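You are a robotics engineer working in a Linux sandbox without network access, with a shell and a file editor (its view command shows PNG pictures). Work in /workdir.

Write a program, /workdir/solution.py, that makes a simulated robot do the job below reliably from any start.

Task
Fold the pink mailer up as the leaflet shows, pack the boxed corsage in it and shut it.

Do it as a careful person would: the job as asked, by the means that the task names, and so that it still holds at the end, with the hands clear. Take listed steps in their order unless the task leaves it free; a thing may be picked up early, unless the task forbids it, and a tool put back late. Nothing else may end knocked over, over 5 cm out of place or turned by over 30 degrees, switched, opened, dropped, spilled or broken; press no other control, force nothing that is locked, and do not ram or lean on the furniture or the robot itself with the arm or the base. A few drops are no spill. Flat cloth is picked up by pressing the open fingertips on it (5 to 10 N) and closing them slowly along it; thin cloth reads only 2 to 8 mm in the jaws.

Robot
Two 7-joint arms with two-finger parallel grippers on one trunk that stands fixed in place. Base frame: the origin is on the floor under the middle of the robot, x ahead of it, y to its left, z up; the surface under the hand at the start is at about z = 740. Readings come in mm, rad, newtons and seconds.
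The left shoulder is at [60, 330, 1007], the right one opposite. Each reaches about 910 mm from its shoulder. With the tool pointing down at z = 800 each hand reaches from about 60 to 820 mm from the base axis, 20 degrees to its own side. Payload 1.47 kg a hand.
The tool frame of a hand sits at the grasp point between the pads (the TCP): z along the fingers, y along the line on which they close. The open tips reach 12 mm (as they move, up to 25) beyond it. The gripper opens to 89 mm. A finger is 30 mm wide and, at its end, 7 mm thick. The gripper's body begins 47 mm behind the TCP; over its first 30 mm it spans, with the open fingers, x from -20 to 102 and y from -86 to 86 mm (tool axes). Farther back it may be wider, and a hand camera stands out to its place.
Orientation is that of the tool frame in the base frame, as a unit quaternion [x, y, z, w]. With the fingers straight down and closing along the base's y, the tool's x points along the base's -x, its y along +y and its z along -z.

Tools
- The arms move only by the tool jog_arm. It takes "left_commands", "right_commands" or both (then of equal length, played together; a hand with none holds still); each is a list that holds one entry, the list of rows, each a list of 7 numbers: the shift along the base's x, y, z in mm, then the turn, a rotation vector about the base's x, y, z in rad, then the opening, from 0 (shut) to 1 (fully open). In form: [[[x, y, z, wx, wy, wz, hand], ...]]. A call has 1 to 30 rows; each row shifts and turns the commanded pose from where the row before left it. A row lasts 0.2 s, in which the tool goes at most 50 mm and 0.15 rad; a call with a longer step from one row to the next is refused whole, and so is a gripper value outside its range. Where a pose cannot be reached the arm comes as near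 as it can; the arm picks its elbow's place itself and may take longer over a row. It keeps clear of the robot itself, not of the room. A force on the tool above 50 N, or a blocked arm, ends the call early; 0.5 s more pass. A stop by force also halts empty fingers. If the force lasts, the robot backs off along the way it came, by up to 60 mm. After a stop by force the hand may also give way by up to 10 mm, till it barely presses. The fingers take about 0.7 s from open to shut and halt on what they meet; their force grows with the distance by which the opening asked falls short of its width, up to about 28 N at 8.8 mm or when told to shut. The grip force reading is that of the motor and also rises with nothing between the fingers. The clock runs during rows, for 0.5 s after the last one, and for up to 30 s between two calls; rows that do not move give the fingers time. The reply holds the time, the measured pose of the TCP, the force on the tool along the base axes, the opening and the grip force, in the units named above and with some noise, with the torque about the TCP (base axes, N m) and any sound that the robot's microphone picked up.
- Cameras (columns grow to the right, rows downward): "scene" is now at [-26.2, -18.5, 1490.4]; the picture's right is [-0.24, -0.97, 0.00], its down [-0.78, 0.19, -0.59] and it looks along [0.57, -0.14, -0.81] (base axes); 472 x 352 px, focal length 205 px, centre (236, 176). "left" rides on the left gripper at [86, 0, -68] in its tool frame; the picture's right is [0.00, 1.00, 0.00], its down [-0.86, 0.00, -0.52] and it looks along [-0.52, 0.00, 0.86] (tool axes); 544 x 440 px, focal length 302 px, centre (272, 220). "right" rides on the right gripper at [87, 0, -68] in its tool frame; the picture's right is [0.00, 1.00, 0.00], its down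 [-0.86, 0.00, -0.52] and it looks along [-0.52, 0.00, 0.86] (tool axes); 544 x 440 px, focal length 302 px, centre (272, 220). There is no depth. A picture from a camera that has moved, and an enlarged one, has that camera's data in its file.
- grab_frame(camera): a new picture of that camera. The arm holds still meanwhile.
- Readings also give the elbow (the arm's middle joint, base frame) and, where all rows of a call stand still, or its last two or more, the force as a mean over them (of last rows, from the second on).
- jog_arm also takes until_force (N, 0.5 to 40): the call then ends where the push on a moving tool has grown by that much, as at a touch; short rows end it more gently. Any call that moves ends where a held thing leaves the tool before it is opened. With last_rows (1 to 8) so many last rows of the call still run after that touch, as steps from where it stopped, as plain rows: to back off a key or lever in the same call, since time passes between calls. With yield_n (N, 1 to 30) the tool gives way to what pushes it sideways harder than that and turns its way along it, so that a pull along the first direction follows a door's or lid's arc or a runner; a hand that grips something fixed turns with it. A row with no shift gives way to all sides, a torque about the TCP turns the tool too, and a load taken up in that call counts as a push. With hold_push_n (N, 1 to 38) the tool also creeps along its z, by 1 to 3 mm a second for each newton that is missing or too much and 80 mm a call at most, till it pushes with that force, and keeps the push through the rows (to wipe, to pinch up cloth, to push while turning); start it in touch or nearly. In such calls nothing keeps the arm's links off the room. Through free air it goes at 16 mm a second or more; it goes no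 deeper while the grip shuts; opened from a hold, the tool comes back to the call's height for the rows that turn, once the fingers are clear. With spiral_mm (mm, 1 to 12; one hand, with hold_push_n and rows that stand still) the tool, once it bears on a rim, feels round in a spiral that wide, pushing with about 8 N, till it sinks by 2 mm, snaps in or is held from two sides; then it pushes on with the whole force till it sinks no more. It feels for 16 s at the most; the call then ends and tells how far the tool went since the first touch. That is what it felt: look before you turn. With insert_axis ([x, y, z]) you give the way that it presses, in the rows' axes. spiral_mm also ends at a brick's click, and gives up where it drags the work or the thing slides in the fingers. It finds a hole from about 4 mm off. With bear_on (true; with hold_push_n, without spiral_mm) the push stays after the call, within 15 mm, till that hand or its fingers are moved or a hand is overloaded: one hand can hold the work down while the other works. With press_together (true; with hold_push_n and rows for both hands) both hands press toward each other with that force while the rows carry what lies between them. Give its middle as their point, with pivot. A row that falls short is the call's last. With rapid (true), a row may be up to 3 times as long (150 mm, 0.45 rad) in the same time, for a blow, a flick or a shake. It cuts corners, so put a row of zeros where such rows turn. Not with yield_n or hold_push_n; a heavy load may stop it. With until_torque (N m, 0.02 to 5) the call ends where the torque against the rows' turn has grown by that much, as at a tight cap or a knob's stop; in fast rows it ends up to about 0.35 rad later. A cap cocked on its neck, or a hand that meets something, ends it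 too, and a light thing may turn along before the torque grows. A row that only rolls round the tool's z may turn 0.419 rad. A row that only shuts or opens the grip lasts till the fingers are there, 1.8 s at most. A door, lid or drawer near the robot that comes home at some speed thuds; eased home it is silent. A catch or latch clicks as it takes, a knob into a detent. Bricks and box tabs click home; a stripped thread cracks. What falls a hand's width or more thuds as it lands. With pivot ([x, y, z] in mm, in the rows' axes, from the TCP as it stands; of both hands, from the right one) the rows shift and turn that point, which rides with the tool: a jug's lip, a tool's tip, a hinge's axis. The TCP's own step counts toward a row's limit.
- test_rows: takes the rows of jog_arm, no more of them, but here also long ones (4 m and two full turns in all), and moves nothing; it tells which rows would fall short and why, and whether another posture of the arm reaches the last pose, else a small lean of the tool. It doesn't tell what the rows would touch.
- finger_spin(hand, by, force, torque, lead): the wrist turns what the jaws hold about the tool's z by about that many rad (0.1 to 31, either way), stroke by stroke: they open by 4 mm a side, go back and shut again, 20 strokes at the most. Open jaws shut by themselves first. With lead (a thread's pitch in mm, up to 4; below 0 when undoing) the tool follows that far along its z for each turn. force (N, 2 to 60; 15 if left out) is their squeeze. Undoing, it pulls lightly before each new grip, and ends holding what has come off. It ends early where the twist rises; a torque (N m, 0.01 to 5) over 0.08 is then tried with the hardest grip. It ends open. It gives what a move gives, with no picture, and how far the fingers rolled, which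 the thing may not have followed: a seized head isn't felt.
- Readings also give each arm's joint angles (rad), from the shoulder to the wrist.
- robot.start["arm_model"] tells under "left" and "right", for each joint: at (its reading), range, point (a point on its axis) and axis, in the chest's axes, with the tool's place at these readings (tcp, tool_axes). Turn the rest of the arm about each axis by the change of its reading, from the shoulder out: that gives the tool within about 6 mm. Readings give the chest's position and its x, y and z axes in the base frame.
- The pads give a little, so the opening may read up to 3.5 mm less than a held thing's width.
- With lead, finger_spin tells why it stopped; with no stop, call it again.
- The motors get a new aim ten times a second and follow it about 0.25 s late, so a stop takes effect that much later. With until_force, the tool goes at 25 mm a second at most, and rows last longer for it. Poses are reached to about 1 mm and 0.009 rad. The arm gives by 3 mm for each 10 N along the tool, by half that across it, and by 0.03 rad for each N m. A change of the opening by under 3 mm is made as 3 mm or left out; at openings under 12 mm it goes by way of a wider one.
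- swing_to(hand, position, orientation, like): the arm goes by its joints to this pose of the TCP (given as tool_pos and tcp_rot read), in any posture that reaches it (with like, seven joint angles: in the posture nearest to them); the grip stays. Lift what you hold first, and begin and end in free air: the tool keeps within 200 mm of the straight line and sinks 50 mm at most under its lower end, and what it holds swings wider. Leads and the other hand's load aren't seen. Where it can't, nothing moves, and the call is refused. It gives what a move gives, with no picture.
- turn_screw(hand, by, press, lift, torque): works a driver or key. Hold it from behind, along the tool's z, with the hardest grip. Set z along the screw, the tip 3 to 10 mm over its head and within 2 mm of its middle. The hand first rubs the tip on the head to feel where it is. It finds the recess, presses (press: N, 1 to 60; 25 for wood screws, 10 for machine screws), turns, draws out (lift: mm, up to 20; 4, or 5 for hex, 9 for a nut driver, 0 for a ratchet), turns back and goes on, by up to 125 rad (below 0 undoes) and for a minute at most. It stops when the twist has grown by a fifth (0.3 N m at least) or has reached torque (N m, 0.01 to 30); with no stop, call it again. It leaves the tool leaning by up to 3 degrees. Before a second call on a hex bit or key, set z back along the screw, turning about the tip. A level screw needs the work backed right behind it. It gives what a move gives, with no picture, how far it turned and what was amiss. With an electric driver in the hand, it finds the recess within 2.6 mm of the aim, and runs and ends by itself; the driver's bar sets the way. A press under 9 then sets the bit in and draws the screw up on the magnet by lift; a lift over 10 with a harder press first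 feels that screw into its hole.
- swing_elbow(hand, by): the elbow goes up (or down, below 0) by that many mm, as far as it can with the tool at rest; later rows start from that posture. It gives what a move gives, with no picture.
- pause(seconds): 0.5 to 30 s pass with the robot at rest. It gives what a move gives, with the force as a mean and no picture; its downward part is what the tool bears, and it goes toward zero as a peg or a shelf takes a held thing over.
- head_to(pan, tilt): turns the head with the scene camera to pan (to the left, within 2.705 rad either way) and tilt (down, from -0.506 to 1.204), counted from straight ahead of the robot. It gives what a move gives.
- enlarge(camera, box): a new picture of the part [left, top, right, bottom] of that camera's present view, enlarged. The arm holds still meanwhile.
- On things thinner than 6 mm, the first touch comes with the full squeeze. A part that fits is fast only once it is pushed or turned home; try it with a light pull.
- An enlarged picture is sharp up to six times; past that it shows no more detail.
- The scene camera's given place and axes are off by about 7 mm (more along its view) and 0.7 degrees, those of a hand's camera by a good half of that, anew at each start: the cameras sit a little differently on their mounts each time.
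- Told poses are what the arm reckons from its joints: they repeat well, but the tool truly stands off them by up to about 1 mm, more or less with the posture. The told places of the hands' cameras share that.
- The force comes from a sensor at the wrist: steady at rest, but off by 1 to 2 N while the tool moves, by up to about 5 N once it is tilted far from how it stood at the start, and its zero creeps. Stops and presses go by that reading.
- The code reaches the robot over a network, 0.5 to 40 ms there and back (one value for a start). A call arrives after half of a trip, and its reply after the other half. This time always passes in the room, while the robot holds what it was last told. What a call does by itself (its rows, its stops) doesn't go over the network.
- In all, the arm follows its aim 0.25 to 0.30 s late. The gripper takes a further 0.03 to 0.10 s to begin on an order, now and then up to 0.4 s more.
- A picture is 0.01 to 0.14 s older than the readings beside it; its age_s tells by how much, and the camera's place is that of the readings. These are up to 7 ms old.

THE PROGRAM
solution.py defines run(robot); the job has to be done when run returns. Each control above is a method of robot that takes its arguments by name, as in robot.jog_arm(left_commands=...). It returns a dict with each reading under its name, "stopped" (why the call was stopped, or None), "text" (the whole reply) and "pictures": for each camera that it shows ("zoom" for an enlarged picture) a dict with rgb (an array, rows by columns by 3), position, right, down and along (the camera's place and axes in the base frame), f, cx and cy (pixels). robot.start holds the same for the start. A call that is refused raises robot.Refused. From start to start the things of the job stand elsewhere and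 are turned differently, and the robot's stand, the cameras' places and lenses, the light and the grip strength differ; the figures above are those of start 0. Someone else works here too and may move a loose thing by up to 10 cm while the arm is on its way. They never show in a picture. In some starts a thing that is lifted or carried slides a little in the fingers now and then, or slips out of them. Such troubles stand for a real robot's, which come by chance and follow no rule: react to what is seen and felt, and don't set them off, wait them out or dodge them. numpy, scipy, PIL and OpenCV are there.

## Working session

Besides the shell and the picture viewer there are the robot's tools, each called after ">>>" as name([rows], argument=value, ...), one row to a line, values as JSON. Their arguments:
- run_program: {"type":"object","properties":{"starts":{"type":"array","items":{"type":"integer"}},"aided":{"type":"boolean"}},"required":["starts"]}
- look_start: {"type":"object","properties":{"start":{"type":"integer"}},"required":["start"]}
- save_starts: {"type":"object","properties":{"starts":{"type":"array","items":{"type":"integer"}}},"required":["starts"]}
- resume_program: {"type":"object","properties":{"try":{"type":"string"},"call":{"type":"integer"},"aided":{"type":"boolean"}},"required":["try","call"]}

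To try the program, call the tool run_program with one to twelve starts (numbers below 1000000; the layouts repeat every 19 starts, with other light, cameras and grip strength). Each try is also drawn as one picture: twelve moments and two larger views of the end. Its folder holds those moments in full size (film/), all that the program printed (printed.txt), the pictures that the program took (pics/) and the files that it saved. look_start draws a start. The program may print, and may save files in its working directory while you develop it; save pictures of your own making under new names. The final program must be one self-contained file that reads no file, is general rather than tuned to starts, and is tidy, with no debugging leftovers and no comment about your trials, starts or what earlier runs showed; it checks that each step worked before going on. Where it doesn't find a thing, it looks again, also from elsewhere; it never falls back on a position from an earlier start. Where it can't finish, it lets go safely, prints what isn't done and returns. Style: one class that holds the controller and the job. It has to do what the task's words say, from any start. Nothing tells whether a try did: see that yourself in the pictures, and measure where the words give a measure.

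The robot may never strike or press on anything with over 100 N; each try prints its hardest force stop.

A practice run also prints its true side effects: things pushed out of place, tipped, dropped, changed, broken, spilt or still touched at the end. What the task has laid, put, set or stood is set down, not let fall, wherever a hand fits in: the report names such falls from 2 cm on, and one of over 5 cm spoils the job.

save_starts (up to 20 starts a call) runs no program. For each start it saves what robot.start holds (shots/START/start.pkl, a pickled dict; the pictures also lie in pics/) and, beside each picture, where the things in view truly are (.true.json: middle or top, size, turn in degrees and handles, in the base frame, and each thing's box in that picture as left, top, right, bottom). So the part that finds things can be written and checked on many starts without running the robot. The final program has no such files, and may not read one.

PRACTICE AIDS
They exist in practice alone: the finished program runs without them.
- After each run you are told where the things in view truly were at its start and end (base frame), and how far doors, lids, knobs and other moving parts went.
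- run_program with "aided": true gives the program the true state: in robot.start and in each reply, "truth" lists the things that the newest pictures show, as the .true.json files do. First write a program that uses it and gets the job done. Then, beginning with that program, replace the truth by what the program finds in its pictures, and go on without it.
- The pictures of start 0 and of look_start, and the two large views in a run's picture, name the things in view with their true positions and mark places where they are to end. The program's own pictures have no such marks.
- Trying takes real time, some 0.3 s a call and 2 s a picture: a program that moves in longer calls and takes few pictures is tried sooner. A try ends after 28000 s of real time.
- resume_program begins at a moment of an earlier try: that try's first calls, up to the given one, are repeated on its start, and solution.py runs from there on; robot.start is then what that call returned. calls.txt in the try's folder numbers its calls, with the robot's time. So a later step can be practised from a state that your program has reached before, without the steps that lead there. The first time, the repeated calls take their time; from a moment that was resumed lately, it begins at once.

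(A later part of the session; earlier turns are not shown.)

```bash
cd /workdir && ls && cat core.py
```

```text
__pycache__
all_scene.png
base.py
core.py
core_v1.py
dev.py
e1.py
e2.py
e3.py
e4.py
fitik.py
geo.py
k2.py
k3.py
k4.py
k5.py
k6.py
k7.py
k8.py
kin.py
mk.sh
mk2.sh
mont.py
o1.txt
o2.txt
pics
poses.pkl
rect.py
room.py
runs
shots
solution.py
start0
t1.py
t2.py
t3.py
v.sh
w.sh
import numpy as np
import cv2
from scipy.spatial.transform import Rotation

LEFT, RIGHT = 1, -1
NAME = {LEFT: 'left', RIGHT: 'right'}
DOWN = np.diag([-1.0, 1.0, -1.0])
FULL = 89.0
ELBOW_ROOM = {LEFT: 560.0, RIGHT: 325.0}

CARD = 3.0
HALF_U, HALF_V = 56.5, 93.2
WALL = 59.0
EAR_V = 89.9
LID, TUCK, WING_V = 109.5, 53.0, 82.0


def vec(*x):
    return np.array(x, float)


def rot(axis, degrees):
    return Rotation.from_euler(axis, degrees, degrees=True).as_matrix()


def cos(degrees):
    return np.cos(np.radians(degrees))


def sin(degrees):
    return np.sin(np.radians(degrees))


def polar(degrees, radius, height=1.5):
    return radius * cos(degrees), height + radius * sin(degrees)


def hand(side, lean=0.0, yaw=0.0, pitch=0.0, swing=0.0):
    """Tool axes in the mailer's frame: fingers down, turned by yaw, then the wrist leant out to
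    its own side, pitched toward the robot and swung round the vertical toward the robot."""
    return rot('z', side * swing) @ rot('y', -pitch) @ rot('x', -side * lean) @ rot('z', side * yaw) @ DOWN


def on_lid(angle, along, v=0.0, inward=0.0):
    """A point in the frame of the lid, which stands this many degrees forward of upright."""
    return vec(HALF_U + 0.5, v, WALL + 1.5) + rot('y', -angle) @ vec(-inward, 0, along)


def on_tuck(angle, fold, along, v=0.0, inward=0.0):
    return on_lid(angle, LID, v) + rot('y', -angle - fold) @ vec(-inward, 0, along)


def reach(width):
    """How far the fingertips stand beyond the TCP at this opening."""
    return np.sqrt(55.0 ** 2 - (width / 2 - 9) ** 2) - 30


class Trouble(Exception):
    """A step that could not be finished."""


class MailerJob:
    def __init__(self, robot):
        self.robot = robot
        self.reading = robot.start
        self.aim, self.width, self.strain = {}, {}, {}
        for side in NAME:
            self.aim[side] = self.measured(side)
            self.width[side] = float(self.reading[NAME[side] + '_opening'])
        self.origin, self.axes = vec(0, 0, 740), np.eye(3)
        self.clicks = 0

    # ------------------------------------------------------------------ motion

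    def call(self, tool, **arguments):
        reply = getattr(self.robot, tool)(**arguments)
        self.clicks += reply['text'].count('click')
        if 'left_tool_pos' in reply:
            self.reading = reply
        return reply

    def measured(self, side):
        name = NAME[side]
        return vec(*self.reading[name + '_tool_pos']), Rotation.from_quat(self.reading[name + '_tcp_rot']).as_matrix()

    def force(self, side):
        return self.axes.T @ vec(*self.reading[NAME[side] + '_contact_force'])

    def world(self, point):
        return self.origin + np.asarray(point, float) @ self.axes.T

    def local(self, point):
        return (np.asarray(point, float) - self.origin) @ self.axes

    def tip(self, side):
        position, axes = self.measured(side)
        return self.local(position + axes[:, 2] * reach(self.reading[NAME[side] + '_opening']))

    def at(self, point, axes, width=0.0, toward=None):
        """The way point that puts the middle between the fingertips on a point of the mailer's frame,
        or, with toward, the inner edge of the fingertip that lies in that direction."""
        offset = vec(0, 0, reach(width))
        if toward is not None:
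            offset[1] = width / 2 * np.sign(axes[:, 1] @ toward)
        return self.world(point - axes @ offset), self.axes @ axes, width

    @staticmethod
    def rows(start, way, step, turn):
        (position, axes), rows = start, []
        for goal, goal_axes, width in way:
            shift = goal - position
            spin = Rotation.from_matrix(goal_axes @ axes.T).as_rotvec()
            count = max(1, int(np.ceil(max(np.linalg.norm(shift) / step, np.linalg.norm(spin) / turn))))
            rows += [[*map(float, shift / count), *map(float, spin / count), float(np.clip(width / FULL, 0, 1))]] * count
            position, axes = goal, goal_axes
        return rows

    def move(self, ways, step=45.0, turn=0.145, **options):
        """Plays lists of way points (position, axes, opening), one list for each hand that moves."""
        rows = {side: self.rows(self.aim[side], way, step, turn) for side, way in ways.items()}
        count = max(map(len, rows.values()))
        for side, way in ways.items():
            rows[side] += [[0.0] * 6 + rows[side][-1][6:]] * (count - len(rows[side]))
            self.aim[side], self.width[side] = way[-1][:2], way[-1][2]
        for first in range(0, count, 30):
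            commands = {NAME[side] + '_commands': [part[first:first + 30]] for side, part in rows.items()}
            stopped = self.call('jog_arm', **commands, **options)['stopped']
            if stopped:
                break
        for side in ways:
            if stopped or options or np.linalg.norm(self.measured(side)[0] - self.aim[side][0]) > 8 + np.linalg.norm(self.force(side)):
                self.settle(side)
        return stopped

    def go(self, side, *way, **options):
        return self.move({side: list(way)}, **options)

    def here(self, side, shift=(0, 0, 0), width=None):
        position, axes = self.aim[side]
        return position + self.axes @ vec(*shift), axes, self.width[side] if width is None else width

    def settle(self, side):
        self.aim[side] = self.measured(side)

    def wait(self, seconds):
        self.call('pause', seconds=seconds)

    # ------------------------------------------------------------------ arm postures

    def chain(self, side, joints):
        """Tool position, tool axes, joint places and joint axes for many postures at once."""
        model = self.robot.start['arm_model'][NAME[side]]
        points = np.array(model['point']) + self.robot.start['chest position']
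        turn, shift = np.broadcast_to(np.eye(3), (len(joints), 3, 3)), np.zeros((len(joints), 3))
        places, axes = [], []
        for point, axis, angle in zip(points, np.array(model['axis']), (joints - model['at']).T):
            places.append(turn @ point + shift)
            axes.append(turn @ axis)
            turn = turn @ Rotation.from_rotvec(np.outer(angle, axis)).as_matrix()
            shift = places[-1] - turn @ point
        tool = turn @ (np.array(model['tcp']) + self.robot.start['chest position']) + shift
        return tool, turn @ np.array(model['tool_axes']).T, np.stack(places, 1), np.stack(axes, 1)

    def approach(self, side, joints, position, axes, elbow_y=None):
        """One least-motion step of many postures toward a tool pose; also gives the error and the joint places."""
        tool, tool_axes, places, joint_axes = self.chain(side, joints)
        jacobian = np.concatenate([np.cross(joint_axes, tool[:, None] - places) / 1000, joint_axes], 2)
        error = np.hstack([(position - tool) / 1000, Rotation.from_matrix(axes @ tool_axes.transpose(0, 2, 1)).as_rotvec()])
        if elbow_y is not None:
            lever = np.cross(joint_axes, places[:, 3:4] - places)[:, :, 1:2] / 1000
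            lever[:, 3:] = 0
            jacobian = np.concatenate([jacobian, lever], 2)
            error = np.hstack([error, (elbow_y - places[:, 3, 1])[:, None] / 1000])
        square = jacobian.transpose(0, 2, 1) @ jacobian + 1e-4 * np.eye(error.shape[1])
        step = (jacobian @ np.linalg.solve(square, error[:, :, None]))[:, :, 0]
        step /= np.maximum(1, np.abs(step).max(1, keepdims=True) / 0.4)
        return joints + step, np.linalg.norm(error, axis=1), places

    def strain_of(self, side, joints, start, way):
        """How near each posture comes to a joint's end, a stretched wrist or the room beside the shoulder along a way."""
        limits = np.array(self.robot.start['arm_model'][NAME[side]]['range'])
        (position, axes), worst = start, np.zeros(len(joints))
        for row in self.rows(start, way, 45.0, 0.145):
            position, axes = position + row[:3], Rotation.from_rotvec(row[3:6]).as_matrix() @ axes
            joints, _, places = self.approach(side, joints, position, axes)
            room = np.degrees(np.minimum(joints - limits[:, 0], limits[:, 1] - joints))
            room[:, 3] = np.minimum(room[:, 3] + 8, np.degrees(joints[:, 3]) - 20)
            outside = side * places[:, 3:5, 1] - ELBOW_ROOM[side]
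            worst = np.maximum.reduce([worst, (25 - room.min(1)) / 12, (22 - np.degrees(abs(joints[:, 5]))) / 18,
                                       (outside.max(1) + 25) / 25, (230 - side * places[:, 3, 1]) / 150])
        return worst

    def enter(self, side, way):
        """Goes to the first point of a way through free air, in a posture that can follow the rest."""
        now = vec(*self.reading[NAME[side] + '_joint angles'])
        staying = self.strain_of(side, now[None], self.aim[side], way)[0]
        if staying > 0.9:
            elbows = np.repeat(side * np.linspace(170, ELBOW_ROOM[side] - 25, 6), 3)
            joints = np.tile(np.radians([[35, -5, 0, 130, q5, q6, 0] for q5, q6 in ((-30, 55), (80, 50), (-90, -50))]), (6, 1))
            for _ in range(30):
                joints, error, _ = self.approach(side, joints, *way[0][:2], elbows)
            joints = (joints + np.pi) % (2 * np.pi) - np.pi
            strain = self.strain_of(side, joints, way[0][:2], way) + 10 * (error > 0.005)
            cost = np.maximum(strain, 0.3) + 0.03 * np.abs(joints - now).sum(1) + 0.8 * (joints[:, 5] < 0)
            for part in np.linspace(0.15, 0.85, 5):
                tool, _, places, _ = self.chain(side, now + (joints - now) * part)
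                astray = np.linalg.norm(tool - (1 - part) * self.aim[side][0] - part * way[0][0], axis=1)
                cost += np.maximum(astray - 70, 0) / 400 + np.maximum(side * places[:, 3, 1] - ELBOW_ROOM[side] - 15, 0) / 100
            best = np.argmin(cost)
            self.note(f'plan {NAME[side]} stay {staying:.2f} best {strain[best]:.2f} {np.degrees(joints[best]).round()}')
            if strain[best] < staying - 0.1:
                self.call('swing_to', hand=NAME[side], position=way[0][0].tolist(), like=joints[best].tolist(),
                          orientation=Rotation.from_matrix(way[0][1]).as_quat().tolist())
                self.settle(side)
        self.go(side, way[0])

    # ------------------------------------------------------------------ holding

    def hold(self, side, u, v, push=20.0, lean=35.0, pull=0.0):
        """Bears on the card with the shut fingers while the other hand works."""
        axes = hand(side, lean)

        def over(height, out=0.0):
            return self.at(vec(u, v + side * out, CARD + 7 * sin(lean) + height), axes)

        self.enter(side, [over(130, 50), over(60, 5), over(1)])
        self.look(side)
        self.go(side, over(60, 5), over(12), over(1))
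        self.bear(side, push, vec(-0.12 * push - pull, side * 0.04 * push, 0))
        self.note('hold', side)

    def bear(self, side, push, shift, sink=0.0):
        """Presses down and stays so; shift makes up for the way in which the arm gives sideways."""
        press = dict(hold_push_n=push, bear_on=True, insert_axis=[0, 0, -1])
        idle = self.force(side)
        parts = ((0, 0.3), (0.1, 0.6), (0.3, 0.9), (0.6, 1), (0.9, 1), (1, 1), (1, 1), (1, 1)) + ((1, 1),) * int(sink / 3)
        self.go(side, *[self.here(side, shift * across - vec(0, 0, sink * down)) for across, down in parts], **press)
        ease = (self.force(side) - idle) * vec(0.55, 0.55, 0)
        self.note('pressed', side)
        if np.linalg.norm(ease) > 2:
            self.go(side, *[self.here(side, ease * part) for part in (0.5, 1, 1)], **press)
            shift = shift + ease
        self.strain[side] = shift - vec(0, 0, 0.38 * push)

    def ease(self, side, rise=12.0):
        """Takes the push off a hand that bears down."""
        position, axes = self.measured(side)
        self.aim[side] = position + self.axes @ self.strain.pop(side), axes
        self.go(side, *[(point, axes, self.width[side]) for point in
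                        ((position + self.aim[side][0]) / 2, position, position + vec(0, 0, rise))])
        self.settle(side)

    def let_up(self, side):
        self.ease(side)
        self.go(side, self.here(side, (0, 0, 55)), self.here(side, (-20, side * 90, 130)))

    def drag(self, x, y):
        """Slides the flat blank to a place and squares it, with a finger of each hand on it."""
        spots = {side: vec(0, side * 180, CARD) for side in NAME}

        def over(side, height, origin=None, axes=None):
            origin, axes = (self.origin, self.axes) if origin is None else (origin, axes)
            tool = hand(side, yaw=80)
            return origin + axes @ spots[side] + vec(0, 0, height + reach(0)), tool, 0.0

        goal = vec(x, y, self.origin[2])
        angle = np.degrees(np.arctan2(self.axes[1, 0], self.axes[0, 0]))
        count = int(max(abs(angle) / 5, np.linalg.norm(goal - self.origin) / 20)) + 1
        ways = {side: [over(side, -2.5, self.origin + (goal - self.origin) * part, rot('z', angle * (1 - part)))
                       for part in np.linspace(0, 1, count + 1)] for side in NAME}
        for side in NAME:
            self.enter(side, [over(side, 200), *ways[side]])
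        self.move({side: [over(side, 40), over(side, 8), over(side, 2), ways[side][0]] for side in NAME})
        self.note('drag down', LEFT, RIGHT)
        self.move({side: ways[side] + ways[side][-1:] for side in NAME})
        self.note('dragged', LEFT, RIGHT)
        self.move({side: [self.here(side, (0, 0, 8)), self.here(side, (0, 0, 200))] for side in NAME})
        self.origin, self.axes = goal, np.eye(3)

    # ------------------------------------------------------------------ folding

    def flick(self, side, edge, outward, yaw, lead, path, then, width=FULL):
        """Raises a flap that lies flat: a pad presses on its edge and takes it up by friction.
        The path gives the edge's way as shifts from where it lies; then is the way that the hand takes next."""
        outward = vec(*outward, 0)
        axes = Rotation.from_rotvec(1.05 * CARD / width * np.cross([0, 0, 1], outward)).as_matrix() @ hand(side, yaw=yaw)

        def pad(out, shift=(0, 0, 0)):
            return self.at(vec(*edge, 0) + outward * out + shift, axes, width, outward)

        self.enter(side, [pad(7, (0, 0, 130)), pad(7), *then])
        self.look(side)
        self.go(side, pad(7, (0, 0, 12)), pad(7, (0, 0, 4)))
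        self.go(side, pad(7, (0, 0, -4)), step=1, until_force=2)
        floor = vec(0, 0, self.measured(side)[0][2] - pad(7)[0][2])
        dip = vec(0, 0, -0.8 - 0.3 * lead * outward[0] * (outward[0] > 0))
        way = [pad(-lead * part, floor + dip * part) for part in (0, 0.5, 1, 1)]
< truncated lines 338-405 >
        """Holds the blank down with a finger on either side of two folded ears."""
        self.enter(side, [self.jaws(side, 150, 56, 30), self.jaws(side, 80, 56, 5), self.jaws(side, 6, 56, 5)])
        self.look(side)
        self.go(side, self.jaws(side, 80, 56, 5), self.jaws(side, 16, 56, 5), self.jaws(side, 6, 56, 5))
        self.bear(side, 25, vec(-2, side * 5, 0))

    def pinch_ears(self, side):
        self.ease(side)
        self.go(side, self.jaws(side, 22, 56, 4), self.jaws(side, 22, 20, 2), *[self.jaws(side, 22, 0)] * 2)
        self.note('gripped', side)

    def ears(self, side, goal=162):
        """Sweeps both ears of one side round with the shut fingers."""
        def sweep(end):
            axes = hand(side, lean=50, swing=12 if end > 0 else -14 + 4 * side)
            hinge = vec(end * 58.0, side * EAR_V, 16)
            corners = np.array([[x, y, 0] for x in (-15, 15) for y in (-7, 7)]) @ axes.T

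            def tip(angle, radius=None, gap=0.0, rise=0.0):
                along = vec(-end * sin(angle), side * cos(angle), 0)
                push = vec(-end * cos(angle), -side * sin(angle), 0)
                radius = radius or 39 - 10 * sin(2 * angle)
                return self.at(hinge + along * radius - push * (1.5 + gap + max(corners @ push)) + vec(0, 0, rise), axes)

            fold = [tip(0, 85, 20, 35), tip(0, 36, 20)] + [tip(angle) for angle in (*range(0, goal - 5, 15), goal, goal, goal)]
            return fold, [tip(angle) for angle in (140, 120, 100, 80, 60)] + [tip(20, 100, 0, 35)]

        def entry():
            return self.at(vec(0, side * 180, 130), hand(side, lean=40))

        self.enter(side, [entry(), *sum(sweep(-1) + sweep(1), [])])
        self.look(side)
        for end in (-1, 1):
            fold, leave = sweep(end)
            self.go(side, *fold)
            self.note('ear over', side)
            self.wait(6.5)
            self.go(side, *leave)
        self.go(side, entry())
        self.look(side)
        self.note('ears done')

    def finger(self, side, x, z, lean, width, which):
        """Puts the outer (1) or inner (-1) fingertip x outside a side wall's crease and z above the table."""
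        return self.at(vec(-8, side * (HALF_V + x), z + 2), hand(side, lean, pitch=12), width, vec(0, side * which, 0))

    def raising(self, side):
        way = [self.finger(side, *polar(angle, radius), 10, 45, 1) for angle, radius in
               ((2, 134), (2, 123), (3, 116), (8, 112), (18, 108), (31, 104), (45, 100), (60, 98), (75, 96), (90, 94))]
        return way + [self.finger(side, *polar(angle, 38, 60.7), 12, 45, 1) for angle in (110, 130, 145)]

    def rolling(self, side):
        """The shut fingers tip the inner wall over; then they open and go down astride the outer wall."""
        points = [(*polar(35, 115), 0), *[(*polar(angle, 90), 0) for angle in (42, 55, 70, 85, 95)]]
        points += [(*polar(angle, 34, 60.7), width) for angle, width in
                   ((120, 0), (135, 0), (135, 17), (135, 34), (135, 34), (150, 34), (165, 34), (180, 34))]
        way = [self.finger(side, x + 7, z, 12, width, -1) for x, z, width in points]
        return way + [self.finger(side, x, z, lean, 34, 1) for x, z, lean in ((4, 48, 8), (2.5, 38, 3), (2, 28, 0))]

    def seat(self, side, u, z, width, pitch=36, out=0.0):
        """The jaws astride a side wall, pitched so far that the palm can reach its top."""
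        return self.at(vec(u, side * (EAR_V + out), z), hand(side, pitch=pitch), width)

    def seating(self, side):
        return [self.seat(side, 8, 31, 34, 24, -12)] + [self.seat(side, 28, 31, width, out=out) for width, out in
                                                        ((34, -12), (28, -8), (20, -4), (14, -2))]

    def side_up(self, side):
        path = [vec(0, -side * 60 * (1 - cos(angle)), 60 * sin(angle)) for angle in (6, 18, 34, 50, 66)]
        way = self.raising(side)
        self.flick(side, (-24, side * 216.5), (0, side), 0, 6.5, path, way + self.rolling(side) + self.seating(side), 64)
        self.go(side, self.here(side, (0, side * 8, 0), 45), *way)
        self.note('side up', side)
        self.go(side, *way[-2:6:-1], self.finger(side, 90, 115, 12, 45, 1), self.finger(side, 115, 125, 12, 0, -1))
        self.note('side free')

    def side_over(self, side, first):
        self.look(side)
        way = self.rolling(side)
        self.go(side, *way[:-4])
        self.note('rolled', side)
        if first:
            self.bear(-side, 23, vec(-1.5, -side * 5, 0), 14)
        self.go(side, *way[-4:])
        self.note('down', side)
        self.go(side, *self.seating(side), *[self.seat(side, 28, 31, 0)] * 18)
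        self.note('pinched', side, -side)
        if first:
            self.slacken(-side)

    def lean_on(self, side, load, most, width=None):
        """Moves a hand that is in touch toward feeling this force, sinking by no more than most."""
        miss = load - self.force(side)
        sink = np.clip(0.3 * miss[2], -3, most)
        shift = vec(-0.3 * sink, side * 0.5 * sink, -sink) - np.clip(0.3 * miss, -2, 2) * vec(1, 1, 0)
        return self.go(side, *[self.here(side, shift * part, width) for part in (0.5, 0.9, 1)], step=5)

    def latch(self, side):
        """Presses the top of a pinched wall down with the palm, while the inner finger works its tabs into their slots."""
        idle, heard = self.force(side), self.clicks
        middle = self.tip(side)[1]

        def pad(z, roll, width):
            return self.at(vec(28, middle - side * 4.5, z), rot('x', side * roll) @ hand(side, pitch=36), width, vec(0, -side, 0))

        self.go(side, *[pad(31, 0, 13)] * 2, pad(31, 5, 19), *[pad(31, 10, 25)] * 2, pad(20, 10, 25), step=4)
        self.lean_on(side, idle + vec(0, -side * 2, 18), 5)
        self.fine('palm', side)
        for push, out, most, width in ((18, 3, 1, 18), (28, 4, 3.5, 18), (33, 3, 1.5, 18), (35, 0, 1.2, 13), (36, 0, 1.2, 27),
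                                       (38, 0, 1.2, 13), (40, 0, 1.2, 27), (41, 0, 1.2, 13), (42, 0, 1.2, 27)):
            stopped = self.lean_on(side, idle + vec(0, -side * out, push), most, width)
            self.fine(f'push {push}', side)
            if stopped or self.clicks > heard:
                break
        for _ in range(3 * (self.clicks > heard)):
            if self.lean_on(side, idle + vec(0, -side * 2, 30), 2, 18) or self.force(side)[2] > idle[2] + 24:
                break
            self.fine('home', side)
        self.go(side, pad(27, 10, 25), pad(31, 5, 19), pad(31, 0, 13), *[self.seat(side, 28, 31, 0, out=side * middle - EAR_V)] * 5)
        self.note('pinched', side, -side)
        return self.clicks > heard

    def slacken(self, side):
        """Lets the pinched ears rise a little, so that the front and back wall do not bind the inner wall between them."""
        position, axes = self.measured(side)
        self.aim[side] = position + self.axes @ self.strain.pop(side), axes
        self.go(side, *[(point, axes, 0.0) for point in
                        ((position + self.aim[side][0]) / 2, position, position + vec(0, 0, 1), position + vec(0, 0, 1.5))])
        self.strain[side] = vec(0, 0, 0)

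    def clasp(self, side, z, width):
        """The jaws astride the middle of a finished side wall."""
        return self.at(vec(-12, side * EAR_V, z), hand(side, pitch=18), width)

    def regrip(self, side):
        self.go(side, *[self.here(side, width=30)] * 2, self.clasp(side, 33, 22), self.clasp(side, 10, 22), *[self.clasp(side, 10, 0)] * 5)

    def carry(self, side, x, y, angle):
        """Slides the mailer to another place by the wall that this hand pinches."""
        position, axes, width = self.here(side)
        position, axes = self.local(position), self.axes.T @ axes
        start, goal = vec(*self.origin[:2], np.degrees(np.arctan2(self.axes[1, 0], self.axes[0, 0]))), vec(x, y, angle)
        way = []
        for part in (0.1, 0.3, 0.5, 0.7, 0.9, 1, 1):
            *place, turn = start + (goal - start) * part
            self.origin, self.axes = vec(*place, self.origin[2]), rot('z', turn)
            way.append((self.world(position), self.axes @ axes, width))
        self.go(side, *way)

    def lid_back(self, side):
        """Bends the lid back, out of the way of the second side wall."""
        def tip(angle, gap=0.0):
            point = vec(HALF_U + 85 * sin(angle) - (8 + gap) * cos(angle), side * 40, 60.5 + 85 * cos(angle) + (8 + gap) * sin(angle))
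            return self.at(point, hand(side, 8, pitch=36 - angle / 4))

        way = [tip(-5, 25)] + [tip(angle) for angle in (-5, 8, 22, 36, 48, 48, 48)]
        self.enter(side, [self.at(vec(-10, side * 150, 175), hand(side, 8, pitch=20)), *way])
        self.go(side, *way, tip(25), tip(0, 20), self.at(vec(-10, side * 150, 160), hand(side, 8, pitch=15)))
        self.note('lid back', side)

    def keep(self, side):
        """Holds the mailer down by the wall that this hand pinches."""
        self.bear(side, 20, vec(-2, side * 3, 0))

    def free_ears(self, side):
        self.ease(side)
        self.go(side, *[self.here(side, width=30)] * 2, self.jaws(side, 85, 30), self.jaws(side, 130, 30, 70))

    def take_wall(self, side):
        self.enter(side, [self.clasp(side, 110, 40), self.clasp(side, 10, 26)])
        self.look(side)
        self.go(side, self.clasp(side, 70, 40), self.clasp(side, 40, 26), self.clasp(side, 10, 26), *[self.clasp(side, 10, 0)] * 5)
        self.keep(side)

    def leave_wall(self, side):
        self.ease(side, 0.5)
        self.go(side, *[self.here(side, width=30)] * 2, self.clasp(side, 85, 30), self.here(side, (-30, side * 90, 110), 30))

    def tuck(self, side):
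        """Pinches the tuck and creases it by tilting the hand one way while it takes the lid the other way."""
        def pose(angle, fold, width, along=14.0, v=35.0):
            return self.at(on_tuck(angle, fold, along, side * v), hand(side, 12, 90, angle + fold), width)

        def bend(start):
            return [pose(start + (-58 - start) * part, 112 * part, 0) for part in np.linspace(0, 1, 9)]

        self.enter(side, [pose(-15, 0, 60, 20, 150), *bend(-15)])
        self.look(side)
        self.go(side, pose(self.lid, 0, 50, 20, 110), pose(self.lid, 0, 50), *[pose(self.lid, 0, 0)] * 5)
        self.note('tuck held', side, -side)
        self.go(side, *bend(self.lid))
        self.note('tuck bent', side, -side)
        self.go(side, pose(-45, 85, 0), pose(-32, 60, 0), *[pose(-32, 60, 40)] * 3, pose(-32, 60, 40, 30, 160))
        self.note('tuck done', side)

    def wing(self, side, goal=152):
        """Sweeps a wing round with the shut fingers; the lid gives way meanwhile, first forward and then back."""
        def tip(angle, radius=37.0, gap=0.0, load=1.0):
            v = WING_V + radius * cos(angle) + (1.5 + gap) * sin(angle) + 3
            inward = radius * sin(angle) - (1.5 + gap) * cos(angle) - 7 * np.clip(3 * cos(angle), -1, 1)
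            point = on_lid(self.lid + 13 * load * cos(angle), 54, side * v, inward)
            return self.at(point, hand(side, 78, 90, self.lid))

        def fold():
            return [tip(0, 85, 18, 0), tip(0, 37, 14, 0)] + [tip(angle) for angle in (*range(0, goal - 5, 15), goal, goal)]

        self.enter(side, [tip(20, 110, 10, 0), *fold()])
        self.look(side)
        self.go(side, *fold())
        self.note('wing over', side, -side)
        self.wait(7)
        self.go(side, tip(130), tip(105), tip(80, load=0), tip(50, 50, 10, 0), tip(20, 110, 0, 0))
        self.look(side)
        self.note('wing done')

    def pack(self, side, place, angle):
        """Takes the corsage by its long sides and sets it down in the mailer."""
        axes = rot('z', angle) @ DOWN

        def over(height, width):
            return vec(*place, self.origin[2] + height + reach(min(width, 54))), axes, width

        def inside(height, u=-7.0, v=0.0, width=0.0):
            position, tool, _ = self.at(vec(u, side * v, height), hand(side, yaw=90), 54)
            return position, tool, width

        bring = [over(35, 0), inside(40, -20, 200), inside(92, -52, 165), inside(92, -52), inside(92), inside(28)]
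        self.enter(side, [over(130, 80), over(19, 80), *bring])
        self.go(side, over(60, 80), over(19, 80), *[over(19, 0)] * 5)
        self.note('corsage held', side)
        self.go(side, *bring)
        self.go(side, inside(16), step=2, until_force=3)
        self.note('corsage down', side)
        self.go(side, *[self.here(side, width=61)] * 3, inside(85, width=61), inside(110, -45, width=61))
        self.note('corsage in', side)

    def steady(self, side):
        """Holds the mailer down by the top of a side wall, from outside, clear of the lid."""
        axes = hand(side, lean=62)

        def over(height, out=0.0):
            return self.at(vec(-5, side * (88 + out), WALL + 3.5 + 7 * sin(62) + height), axes)

        self.enter(side, [over(50, 80), over(1)])
        self.look(side)
        self.go(side, over(15, 5), over(6), over(1))
        self.bear(side, 15, vec(-1.5, side * 1.0, 0))

    def shut(self, side):
        """Draws the lid down with the far finger and steers the tuck in behind the front wall with the near one."""
        def hook(angle, along, pitch, width=FULL, gap=0.0):
            return self.at(on_lid(angle, along, side * 15, -1.5 - gap), hand(side, 0, 90, pitch), width, vec(1, 0, 0))

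        def die(angle, fold, along, down):
            far, near = on_lid(angle, along, 0, -1.5), on_tuck(angle, fold, down, 0, -1.5)
            chord = far - near
            return hook(angle, along, np.degrees(np.arctan2(chord[2], chord[0])), np.linalg.norm(chord))

        def press(height):
            return self.at(vec(-35, side * 15, WALL + 3 + height), hand(side, 5, 90))

        draw = [hook(angle, np.interp(angle, (10, 50), (97, 84)), np.interp(angle, (20, 50), (-8, -26))) for angle in range(-20, 51, 10)]
        steer = [die(50, 35, 76, 44), die(50, 50, 70, 42), die(51, 70, 70, 42), die(52, 85, 70, 42), die(53, 100, 70, 42),
                 die(54, 114, 70, 42), die(58, 114, 70, 41), die(62, 112, 70, 38), die(67, 108, 70, 32)]
        close = [die(70, 95, 70, 24), hook(73, 70, 0, 52), hook(76, 72, -14, 40), hook(82, 76, -14, 30), hook(88, 80, -12, 24)]
        self.enter(side, [hook(-25, 170, -5, gap=-10), *draw, *steer, *close])
        self.look(side)
        self.go(side, hook(self.lid, 140, -8, gap=8), hook(self.lid, 97, -8, gap=8), *draw)
        self.note('drawn', side, -side)
        self.go(side, *steer)
        self.note('steered', side, -side)
        self.go(side, *close, press(4), press(3))
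        self.note('closed', side, -side)
        self.go(side, press(-9), step=2, until_force=5)
        self.note('home', side, -side)
        self.let_up(-side)
        self.wait(6)
        self.note('held', side)
        self.go(side, press(30), self.at(vec(-20, side * 160, 160), hand(side, 10, 90)))
```

```bash
cd /workdir && cat dev.py t3.py mk2.sh k5.py && cat room.py rect.py
```

```text
import builtins, json, time, traceback
np.set_printoptions(precision=1, suppress=True, linewidth=200)
_log = open('log.txt', 'w')
def log(*a): builtins.print(*a, file=_log, flush=True)

MODEL = {'left': {'at': [0.60214, -0.52936, -0.29199, 2.2403, -0.14818, 1.41249, -2.77246], 'range': [[-3.05433, 3.05433], [-2.02458, 2.05949], [-3.05433, 3.05433], [-0.05236, 3.15905], [-3.05433, 3.05433], [-1.65806, 3.10669], [-3.05433, 3.05433]], 'point': [[60.0, 330.0, 0.0], [60.0, 330.0, 0.0], [-61.9, 413.8, 252.9], [-17.6, 401.7, 278.3], [312.9, 285.1, 300.4], [312.9, 285.1, 300.4], [383.9, 257.5, 203.5]], 'axis': [[0.0, 0.0, -1.0], [0.5665, 0.8241, 0.0], [0.4161, -0.286, -0.8632], [0.3377, 0.93, -0.1454], [-0.9203, 0.3586, 0.1565], [0.3632, 0.9317, 0.0005], [-0.0013, 0.0, 1.0]], 'slides': [False, False, False, False, False, False, False], 'tcp': [384.1, 257.5, 53.7], 'tool_axes': [[-1.0, 0.0025, -0.0013], [0.0025, 1.0, 0.0], [0.0013, 0.0, -1.0]]}, 'right': {'at': [0.74037, -0.13317, -0.23021, 2.01568, -0.03229, 1.25507, -2.61887], 'range': [[-3.05433, 3.05433], [-2.02458, 2.05949], [-3.05433, 3.05433], [-0.05236, 3.15905], [-3.05433, 3.05433], [-1.65806, 3.10669], [-3.05433, 3.05433]], 'point': [[60.0, -330.0, 0.0], [60.0, -330.0, 0.0], [31.3, -356.3, 290.4], [76.7, -330.9, 297.2], [381.0, -158.7, 264.7], [381.0, -158.7, 264.7], [447.0, -120.8, 167.8]], 'axis': [[0.0, 0.0, 1.0], [-0.6746, 0.7382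, 0.0], [-0.0981, -0.0896, 0.9911], [-0.4899, 0.8713, 0.0303], [0.8241, 0.4741, -0.3098], [-0.4988, 0.8667, -0.0003], [0.0008, 0.0001, -1.0]], 'slides': [False, False, False, False, False, False, False], 'tcp': [447.1, -120.8, 18.0], 'tool_axes': [[-1.0, 0.0006, -0.0008], [0.0006, 1.0, 0.0001], [0.0008, 0.0001, -1.0]]}}
class Dev(MailerJob):
    def __init__(s, robot, n=0):
        s.n = n; s.truth = {}; s.fresh = set(); s.t0 = time.time()
        s.take(robot.start)
        robot.start.setdefault('arm_model', MODEL); robot.start.setdefault('chest position', [0, 0, 1007])
        MailerJob.__init__(s, robot)
        s.true_pose()
    def take(s, r):
        if r.get('truth'): s.fresh = set()
        for t in r.get('truth') or []: s.truth[t['name']] = t; s.fresh.add(t['name'])
    def call(s, tool, **kw):
        s.n += 1
        r = MailerJob.call(s, tool, **kw); s.take(r)
        if 'left_tool_pos' in r:
            with open('q.jsonl', 'a') as o: o.write(json.dumps({'n': s.n, 'tool': tool, 'kw': kw, **{k: r[k] for k in r if k.split('_')[0] in ('left', 'right', 'clock') and ' allow' not in k}}, default=lambda a: np.asarray(a).tolist()) + '\n')
        if r.get('stopped') and 'as much as was asked' not in r['stopped']:
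            log('STOP', s.n, r['stopped'][:120])
            if ('blocked' in r['stopped'] or 'limit' in r['stopped']) and 'latch' not in [f.name for f in traceback.extract_stack()]: s.arms(); raise Trouble('stop')
        return r
    def move(s, ways, **kw):
        st = MailerJob.move(s, ways, **kw)
        for h in ways:
            p, R = s.measured(h); e = p - ways[h][-1][0]; er = Rotation.from_matrix(R @ ways[h][-1][1].T).magnitude()
            if (np.linalg.norm(e) > 5 or er > 0.05) and not kw:
                log('OFF', s.n, NAME[h], s.axes.T @ e, round(er, 3), s.force(h), s.reading['text'][:150] if np.linalg.norm(e) > 25 else '')
                if np.linalg.norm(e) > 25: s.arms(); raise Trouble('short')
        return st
    def true_fit(s):
        M = {'pink mailer': ('centre', (0, 0)), 'pink mailer front wall': ('pivot', (-56.5, 0)), 'pink mailer back wall': ('pivot', (56.5, 0)),
             'pink mailer left outer wall': ('pivot', (0, 93.2)), 'pink mailer right outer wall': ('pivot', (0, -93.2))}
        P = [(q, s.truth[n][k][:2]) for n, (k, q) in M.items() if n in s.fresh]
        if len(P) < 3: return None
        a, b = np.array([p[0] for p in P], float), np.array([p[1] for p in P], float)
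        H = (a - a.mean(0)).T @ (b - b.mean(0)); ang = np.degrees(np.arctan2(H[0, 1] - H[1, 0], H[0, 0] + H[1, 1]))
        R = rot('z', ang); return vec(*(b.mean(0) - R[:2, :2] @ a.mean(0)), 740), ang
    def true_pose(s):
        f = s.true_fit()
        if f: s.origin, s.axes = f[0], rot('z', f[1])
        if 'pink mailer lid' in s.fresh: s.lid = s.truth['pink mailer lid']['now'] + s.truth.get('pink mailer back wall', {'now': 89.5})['now'] - 90
    def angles(s):
        return {(''.join(w[0] for w in n.split()[2:]) if n != 'pink mailer lid' else 'lid'): round(t['now']) for n, t in s.truth.items() if 'now' in t and n in s.fresh}
    def note(s, tag, *hs):
        f = s.true_fit(); m = s.truth.get('pink mailer', {})
        box = f"d{s.local(f[0])[:2]} {f[1] - np.degrees(np.arctan2(s.axes[1, 0], s.axes[0, 0])):.1f}" if f else '?'
        if m.get('tilt'): box += f" TILT{m['tilt']}"
        log(f"[{s.n} {s.reading['clock']:.0f}s] {tag}", *[f"{NAME[h][0]}{s.tip(h)} F{s.force(h)} w{s.reading[NAME[h] + '_opening']:.0f}" for h in hs],
            ' '.join(f'{k}={v}' for k, v in sorted(s.angles().items()) if abs(v) > 1), '|', box, ' '.join(l for l in s.reading['text'].split('\n') if l.startswith('heard')))
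    def look(s, side):
        s.pic(NAME[side]); s.record(NAME[side]); s.true_pose()
    def record(s, cam):
        f = s.true_fit()
        with open('looks.jsonl', 'a') as o:
            o.write(json.dumps({'n': s.n, 'cam': cam, 'pose': f and [*f[0][:2], f[1]], 'angles': {n[12:]: t['now'] for n, t in s.truth.items() if 'now' in t and n in s.fresh},
                                'corsage': s.truth.get('boxed corsage') if 'boxed corsage' in s.fresh else None,
                                'hands': {NAME[h]: [s.reading[NAME[h] + k] for k in ('_tool_pos', '_tcp_rot', '_opening')] for h in NAME}}) + '\n')
    def need(s, key, lo, hi=200):
        a = s.angles().get(key)
        if a is not None and not lo <= a <= hi: raise Trouble(f'{key}={a}')
    def pic(s, c): return s.call('grab_frame', camera=c)['pictures'][c]
    def zoom(s, p=(0, 0, 30), half=55):
        if not hasattr(s, 'sc'): s.sc = s.robot.start['pictures']['scene'] if 'scene' in (s.robot.start.get('pictures') or {}) else s.pic('scene')
        c = s.sc; d = s.world(p) - c['position']; z = d @ c['along']; x = c['cx'] + c['f'] * (d @ c['right']) / z; y = c['cy'] + c['f'] * (d @ c['down']) / z
        return s.call('enlarge', camera='scene', box=[int(x - half), int(y - half * .75), int(x + half), int(y + half * .75)])
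    def arms(s):
        for h in NAME: log('   ', NAME[h], 'elbow', vec(*s.reading[NAME[h] + '_elbow']), 'q', np.degrees(s.reading[NAME[h] + '_joint angles']).round())

def run(robot):
    j = Dev(robot, START)
    try: main(j)
    except Trouble as e: log('TROUBLE', e); j.note('end', LEFT, RIGHT)
def camzoom(j, cam, p, half=60):
    c = j.pic(cam); d = j.world(p) - c['position']; z = d @ c['along']; x = c['cx'] + c['f'] * (d @ c['right']) / z; y = c['cy'] + c['f'] * (d @ c['down']) / z
    x = np.clip(x, half, 544 - half); y = np.clip(y, half * .8, 440 - half * .8)
    return j.call('enlarge', camera=cam, box=[int(x - half), int(y - half * .8), int(x + half), int(y + half * .8)])
def fine(j,tag,s=LEFT):
    n='pink mailer '+NAME[s]
    a={k[len(n):]:round(t['now'],1) for k,t in j.truth.items() if k.startswith(n) and 'now' in t and 'wall' in k}
    o,t,i=[a.get(k,0) for k in (' outer wall',' wall top',' inner wall')]
    log(f"[{j.n} {j.reading['clock']:.0f}] {tag}", j.tip(s), 'F',j.force(s),'T',np.round(j.reading[NAME[s]+'_wrist_torque'],2).tolist(),'w',j.reading[NAME[s]+'_opening'],'g',j.reading[NAME[s]+'_grip_force'],o,t,round(t+i,1),'other',j.force(-s), ' '.join(l for l in j.reading['text'].split('\n') if l.startswith('heard')))
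Dev.fine = fine
START=151
def main(j):
    j.strain[LEFT]=vec(-2,1,-7.6); j.width[LEFT]=0; j.width[RIGHT]=0
    j.pic('right'); j.true_pose(); j.wait(0.5); j.note('start',LEFT,RIGHT)
    j.take_wall(RIGHT); j.note('taken',RIGHT); j.leave_wall(LEFT); j.arms()
    j.wing(LEFT); j.zoom((30,0,100),70)
    j.ease(RIGHT,0.5); j.go(RIGHT,*[j.here(RIGHT,width=30)]*2,j.clasp(RIGHT,100,30)); j.arms()
    j.pic('scene'); c=j.truth['boxed corsage']; log(c)
    a=(c['yaw']+180)%180-180
    j.pack(RIGHT,c['centre'][:2],a); j.pic('right'); log(j.truth['boxed corsage']); j.arms()
    j.steady(LEFT); j.zoom((30,0,100),70); j.arms()
    j.shut(RIGHT); j.zoom((0,0,60),60)
    j.pic('right'); j.note('free'); j.wait(10); j.note('10s'); j.wait(20); j.note('30s'); j.zoom((0,0,60),40)
#!/bin/bash
cat core.py dev.py "$@" > solution.py; python3 -m py_compile solution.py
# offline posture check of the real steps
from kin import *
import sys
class S(MailerJob):
    V=False
    def __init__(s,i=3):
        MailerJob.__init__(s,Fake(i)); s.reading=dict(s.reading); s.arm={h:Arm(s.robot.start,h) for h in NAME}; s.q={h:s.arm[h].q0 for h in NAME}; s.tr={}; s.sw=''; s.rowsn=0
    def upd(s,h):
        p,R,P,A=s.arm[h].fk(s.q[h]); n=NAME[h]; s.reading.update({n+'_tool_pos':p,n+'_tcp_rot':Rotation.from_matrix(R).as_quat(),n+'_joint angles':s.q[h],n+'_elbow':P[3]}); return P
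    def look(s,*a,**k): pass
    def fine(s,*a): pass
    def note(s,t,*a):
        if t.startswith('plan'): s.sw+=' ['+t.split('[')[0][5:].replace('stay ','').replace('best ','>')+']'
    def call(s,tool,**k):
        if tool=='swing_to':
            h=LEFT if k['hand']=='left' else RIGHT; q1=np.array(k['like'])
            F=[s.arm[h].fk(s.q[h]+(q1-s.q[h])*t) for t in np.linspace(0,1,20)]
            s.sw+=f" swing(dq{np.abs(np.degrees(q1-s.q[h])).max():.0f} e{max(h*f[2][3][1] for f in F):.0f})"
            s.q[h]=q1; s.upd(h); return {'stopped':None}
        if tool=='jog_arm':
            s.rowsn+=len(next(iter(k.values()))[0])
            for h in NAME:
                for r in k.get(NAME[h]+'_commands',[[]])[0]:
                    if any(r[:6]):
                        p,R,_,_=s.arm[h].fk(s.q[h]); s.q[h]=s.arm[h].ik(s.q[h],p+r[:3],Rotation.from_rotvec(r[3:6]).as_matrix()@R,n=5)
                    P=s.upd(h); s.reading[NAME[h]+'_opening']=r[6]*FULL
                    s.tr.setdefault(h,[]).append(np.r_[np.degrees(s.q[h]),h*P[3][1],h*P[4][1]])
        return {'stopped':None}
    def do(s,name,*a,**k):
        s.tr={}; s.sw=''; s.rowsn=0; getattr(s,name)(*a,**k)
        for h,t in s.tr.items():
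            t=np.array(t); bad=t[:,3].max()>176 or np.abs(t[:,[0,2,4,6]]).max()>168 or np.abs(t[:,5]).min()<12 or (h==RIGHT and t[:,7:].max()>335) or t[:,5].min()<-88
            if bad or s.V: print(f"{'!!' if bad else '  '}{name:10s}{NAME[h][0]} rows{s.rowsn:3d} q4<{t[:,3].max():.0f} q6 {t[:,5].min():.0f}..{t[:,5].max():.0f} q7 {t[:,6].min():.0f}..{t[:,6].max():.0f} |q135|<{np.abs(t[:,[0,2,4]]).max():.0f} elbow {t[:,7].min():.0f}..{t[:,7].max():.0f} wrist<{t[:,8].max():.0f}",s.sw)
    def place(s,x,y,a): s.origin=vec(x,y,740); s.axes=rot('z',a); print('---',x,y,a)
import pickle, json, numpy as np, cv2
from rect import proj
ims=[]
for i in range(19):
    s=pickle.load(open(f'shots/{i}/start.pkl','rb')); c=s['pictures']['scene']
    S=0.33
    xs=np.arange(1100,100,-1/S); ys=np.arange(550,-850,-1/S)
    Y,X=np.meshgrid(ys,xs)
    m=proj(c,np.stack([X,Y,0*X+740],-1)).astype(np.float32)
    im=cv2.remap(np.ascontiguousarray(c['rgb'][:,:,::-1]),m[...,0]-.5,m[...,1]-.5,cv2.INTER_LINEAR)
    im=np.clip(im*(110/np.median(im)),0,255).astype(np.uint8)
    for u in range(200,1100,200):
        r=int((1100-u)*S); im[r,::4]=(255,255,0); cv2.putText(im,str(u),(0,r),0,.35,(0,255,255))
    for v in range(-800,550,200):
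        r=int((550-v)*S); im[::4,r]=(255,255,0); cv2.putText(im,str(v),(r,12),0,.35,(0,255,255))
    cv2.putText(im,str(i),(10,40),0,.8,(0,0,255),2)
    ims.append(im)
ims.append(0*im)
cv2.imwrite('pics/z.png',np.vstack([np.hstack(ims[i*4:i*4+4]) for i in range(5)]))
import json, cv2, numpy as np, pickle, sys
def load(f):
    c=json.load(open(f[:-4]+'.json')); c={k:np.array(v) for k,v in c.items()}; c['rgb']=cv2.imread(f)[:,:,::-1]; return c
def proj(c,P):
    d=P-c['position']; z=d@c['along']
    return np.stack([c['cx']+c['f']*(d@c['right'])/z, c['cy']+c['f']*(d@c['down'])/z],-1)
if __name__=='__main__':
    x,y,a=pickle.load(open('poses.pkl','rb'))[7]
    S=3.2
    us=np.arange(290,-130,-1/S); vs=np.arange(230,-230,-1/S)
    V,U=np.meshgrid(vs,us)
    P=np.stack([x+U*np.cos(a)-V*np.sin(a),y+U*np.sin(a)+V*np.cos(a),0*U+743],-1)
    c=load('runs/003_start7/pics/008_zoom.png')
    m=proj(c,P).astype(np.float32)
    im=cv2.remap(np.ascontiguousarray(c['rgb'][:,:,::-1]),m[...,0]-.5,m[...,1]-.5,cv2.INTER_CUBIC)
    for u in range(-120,290,20):
        r=int((290-u)*S); cv2.line(im,(0,r),(im.shape[1],r),(255,255,0) if u%100==0 else (90,90,60),1); cv2.putText(im,str(u),(0,r),0,.45,(0,255,255))
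    for v in range(-220,230,20):
        r=int((230-v)*S); cv2.line(im,(r,0),(r,im.shape[0]),(255,255,0) if v%100==0 else (90,90,60),1); cv2.putText(im,str(v),(r,12),0,.45,(0,255,255))
    cv2.imwrite('pics/z.png',im)
```

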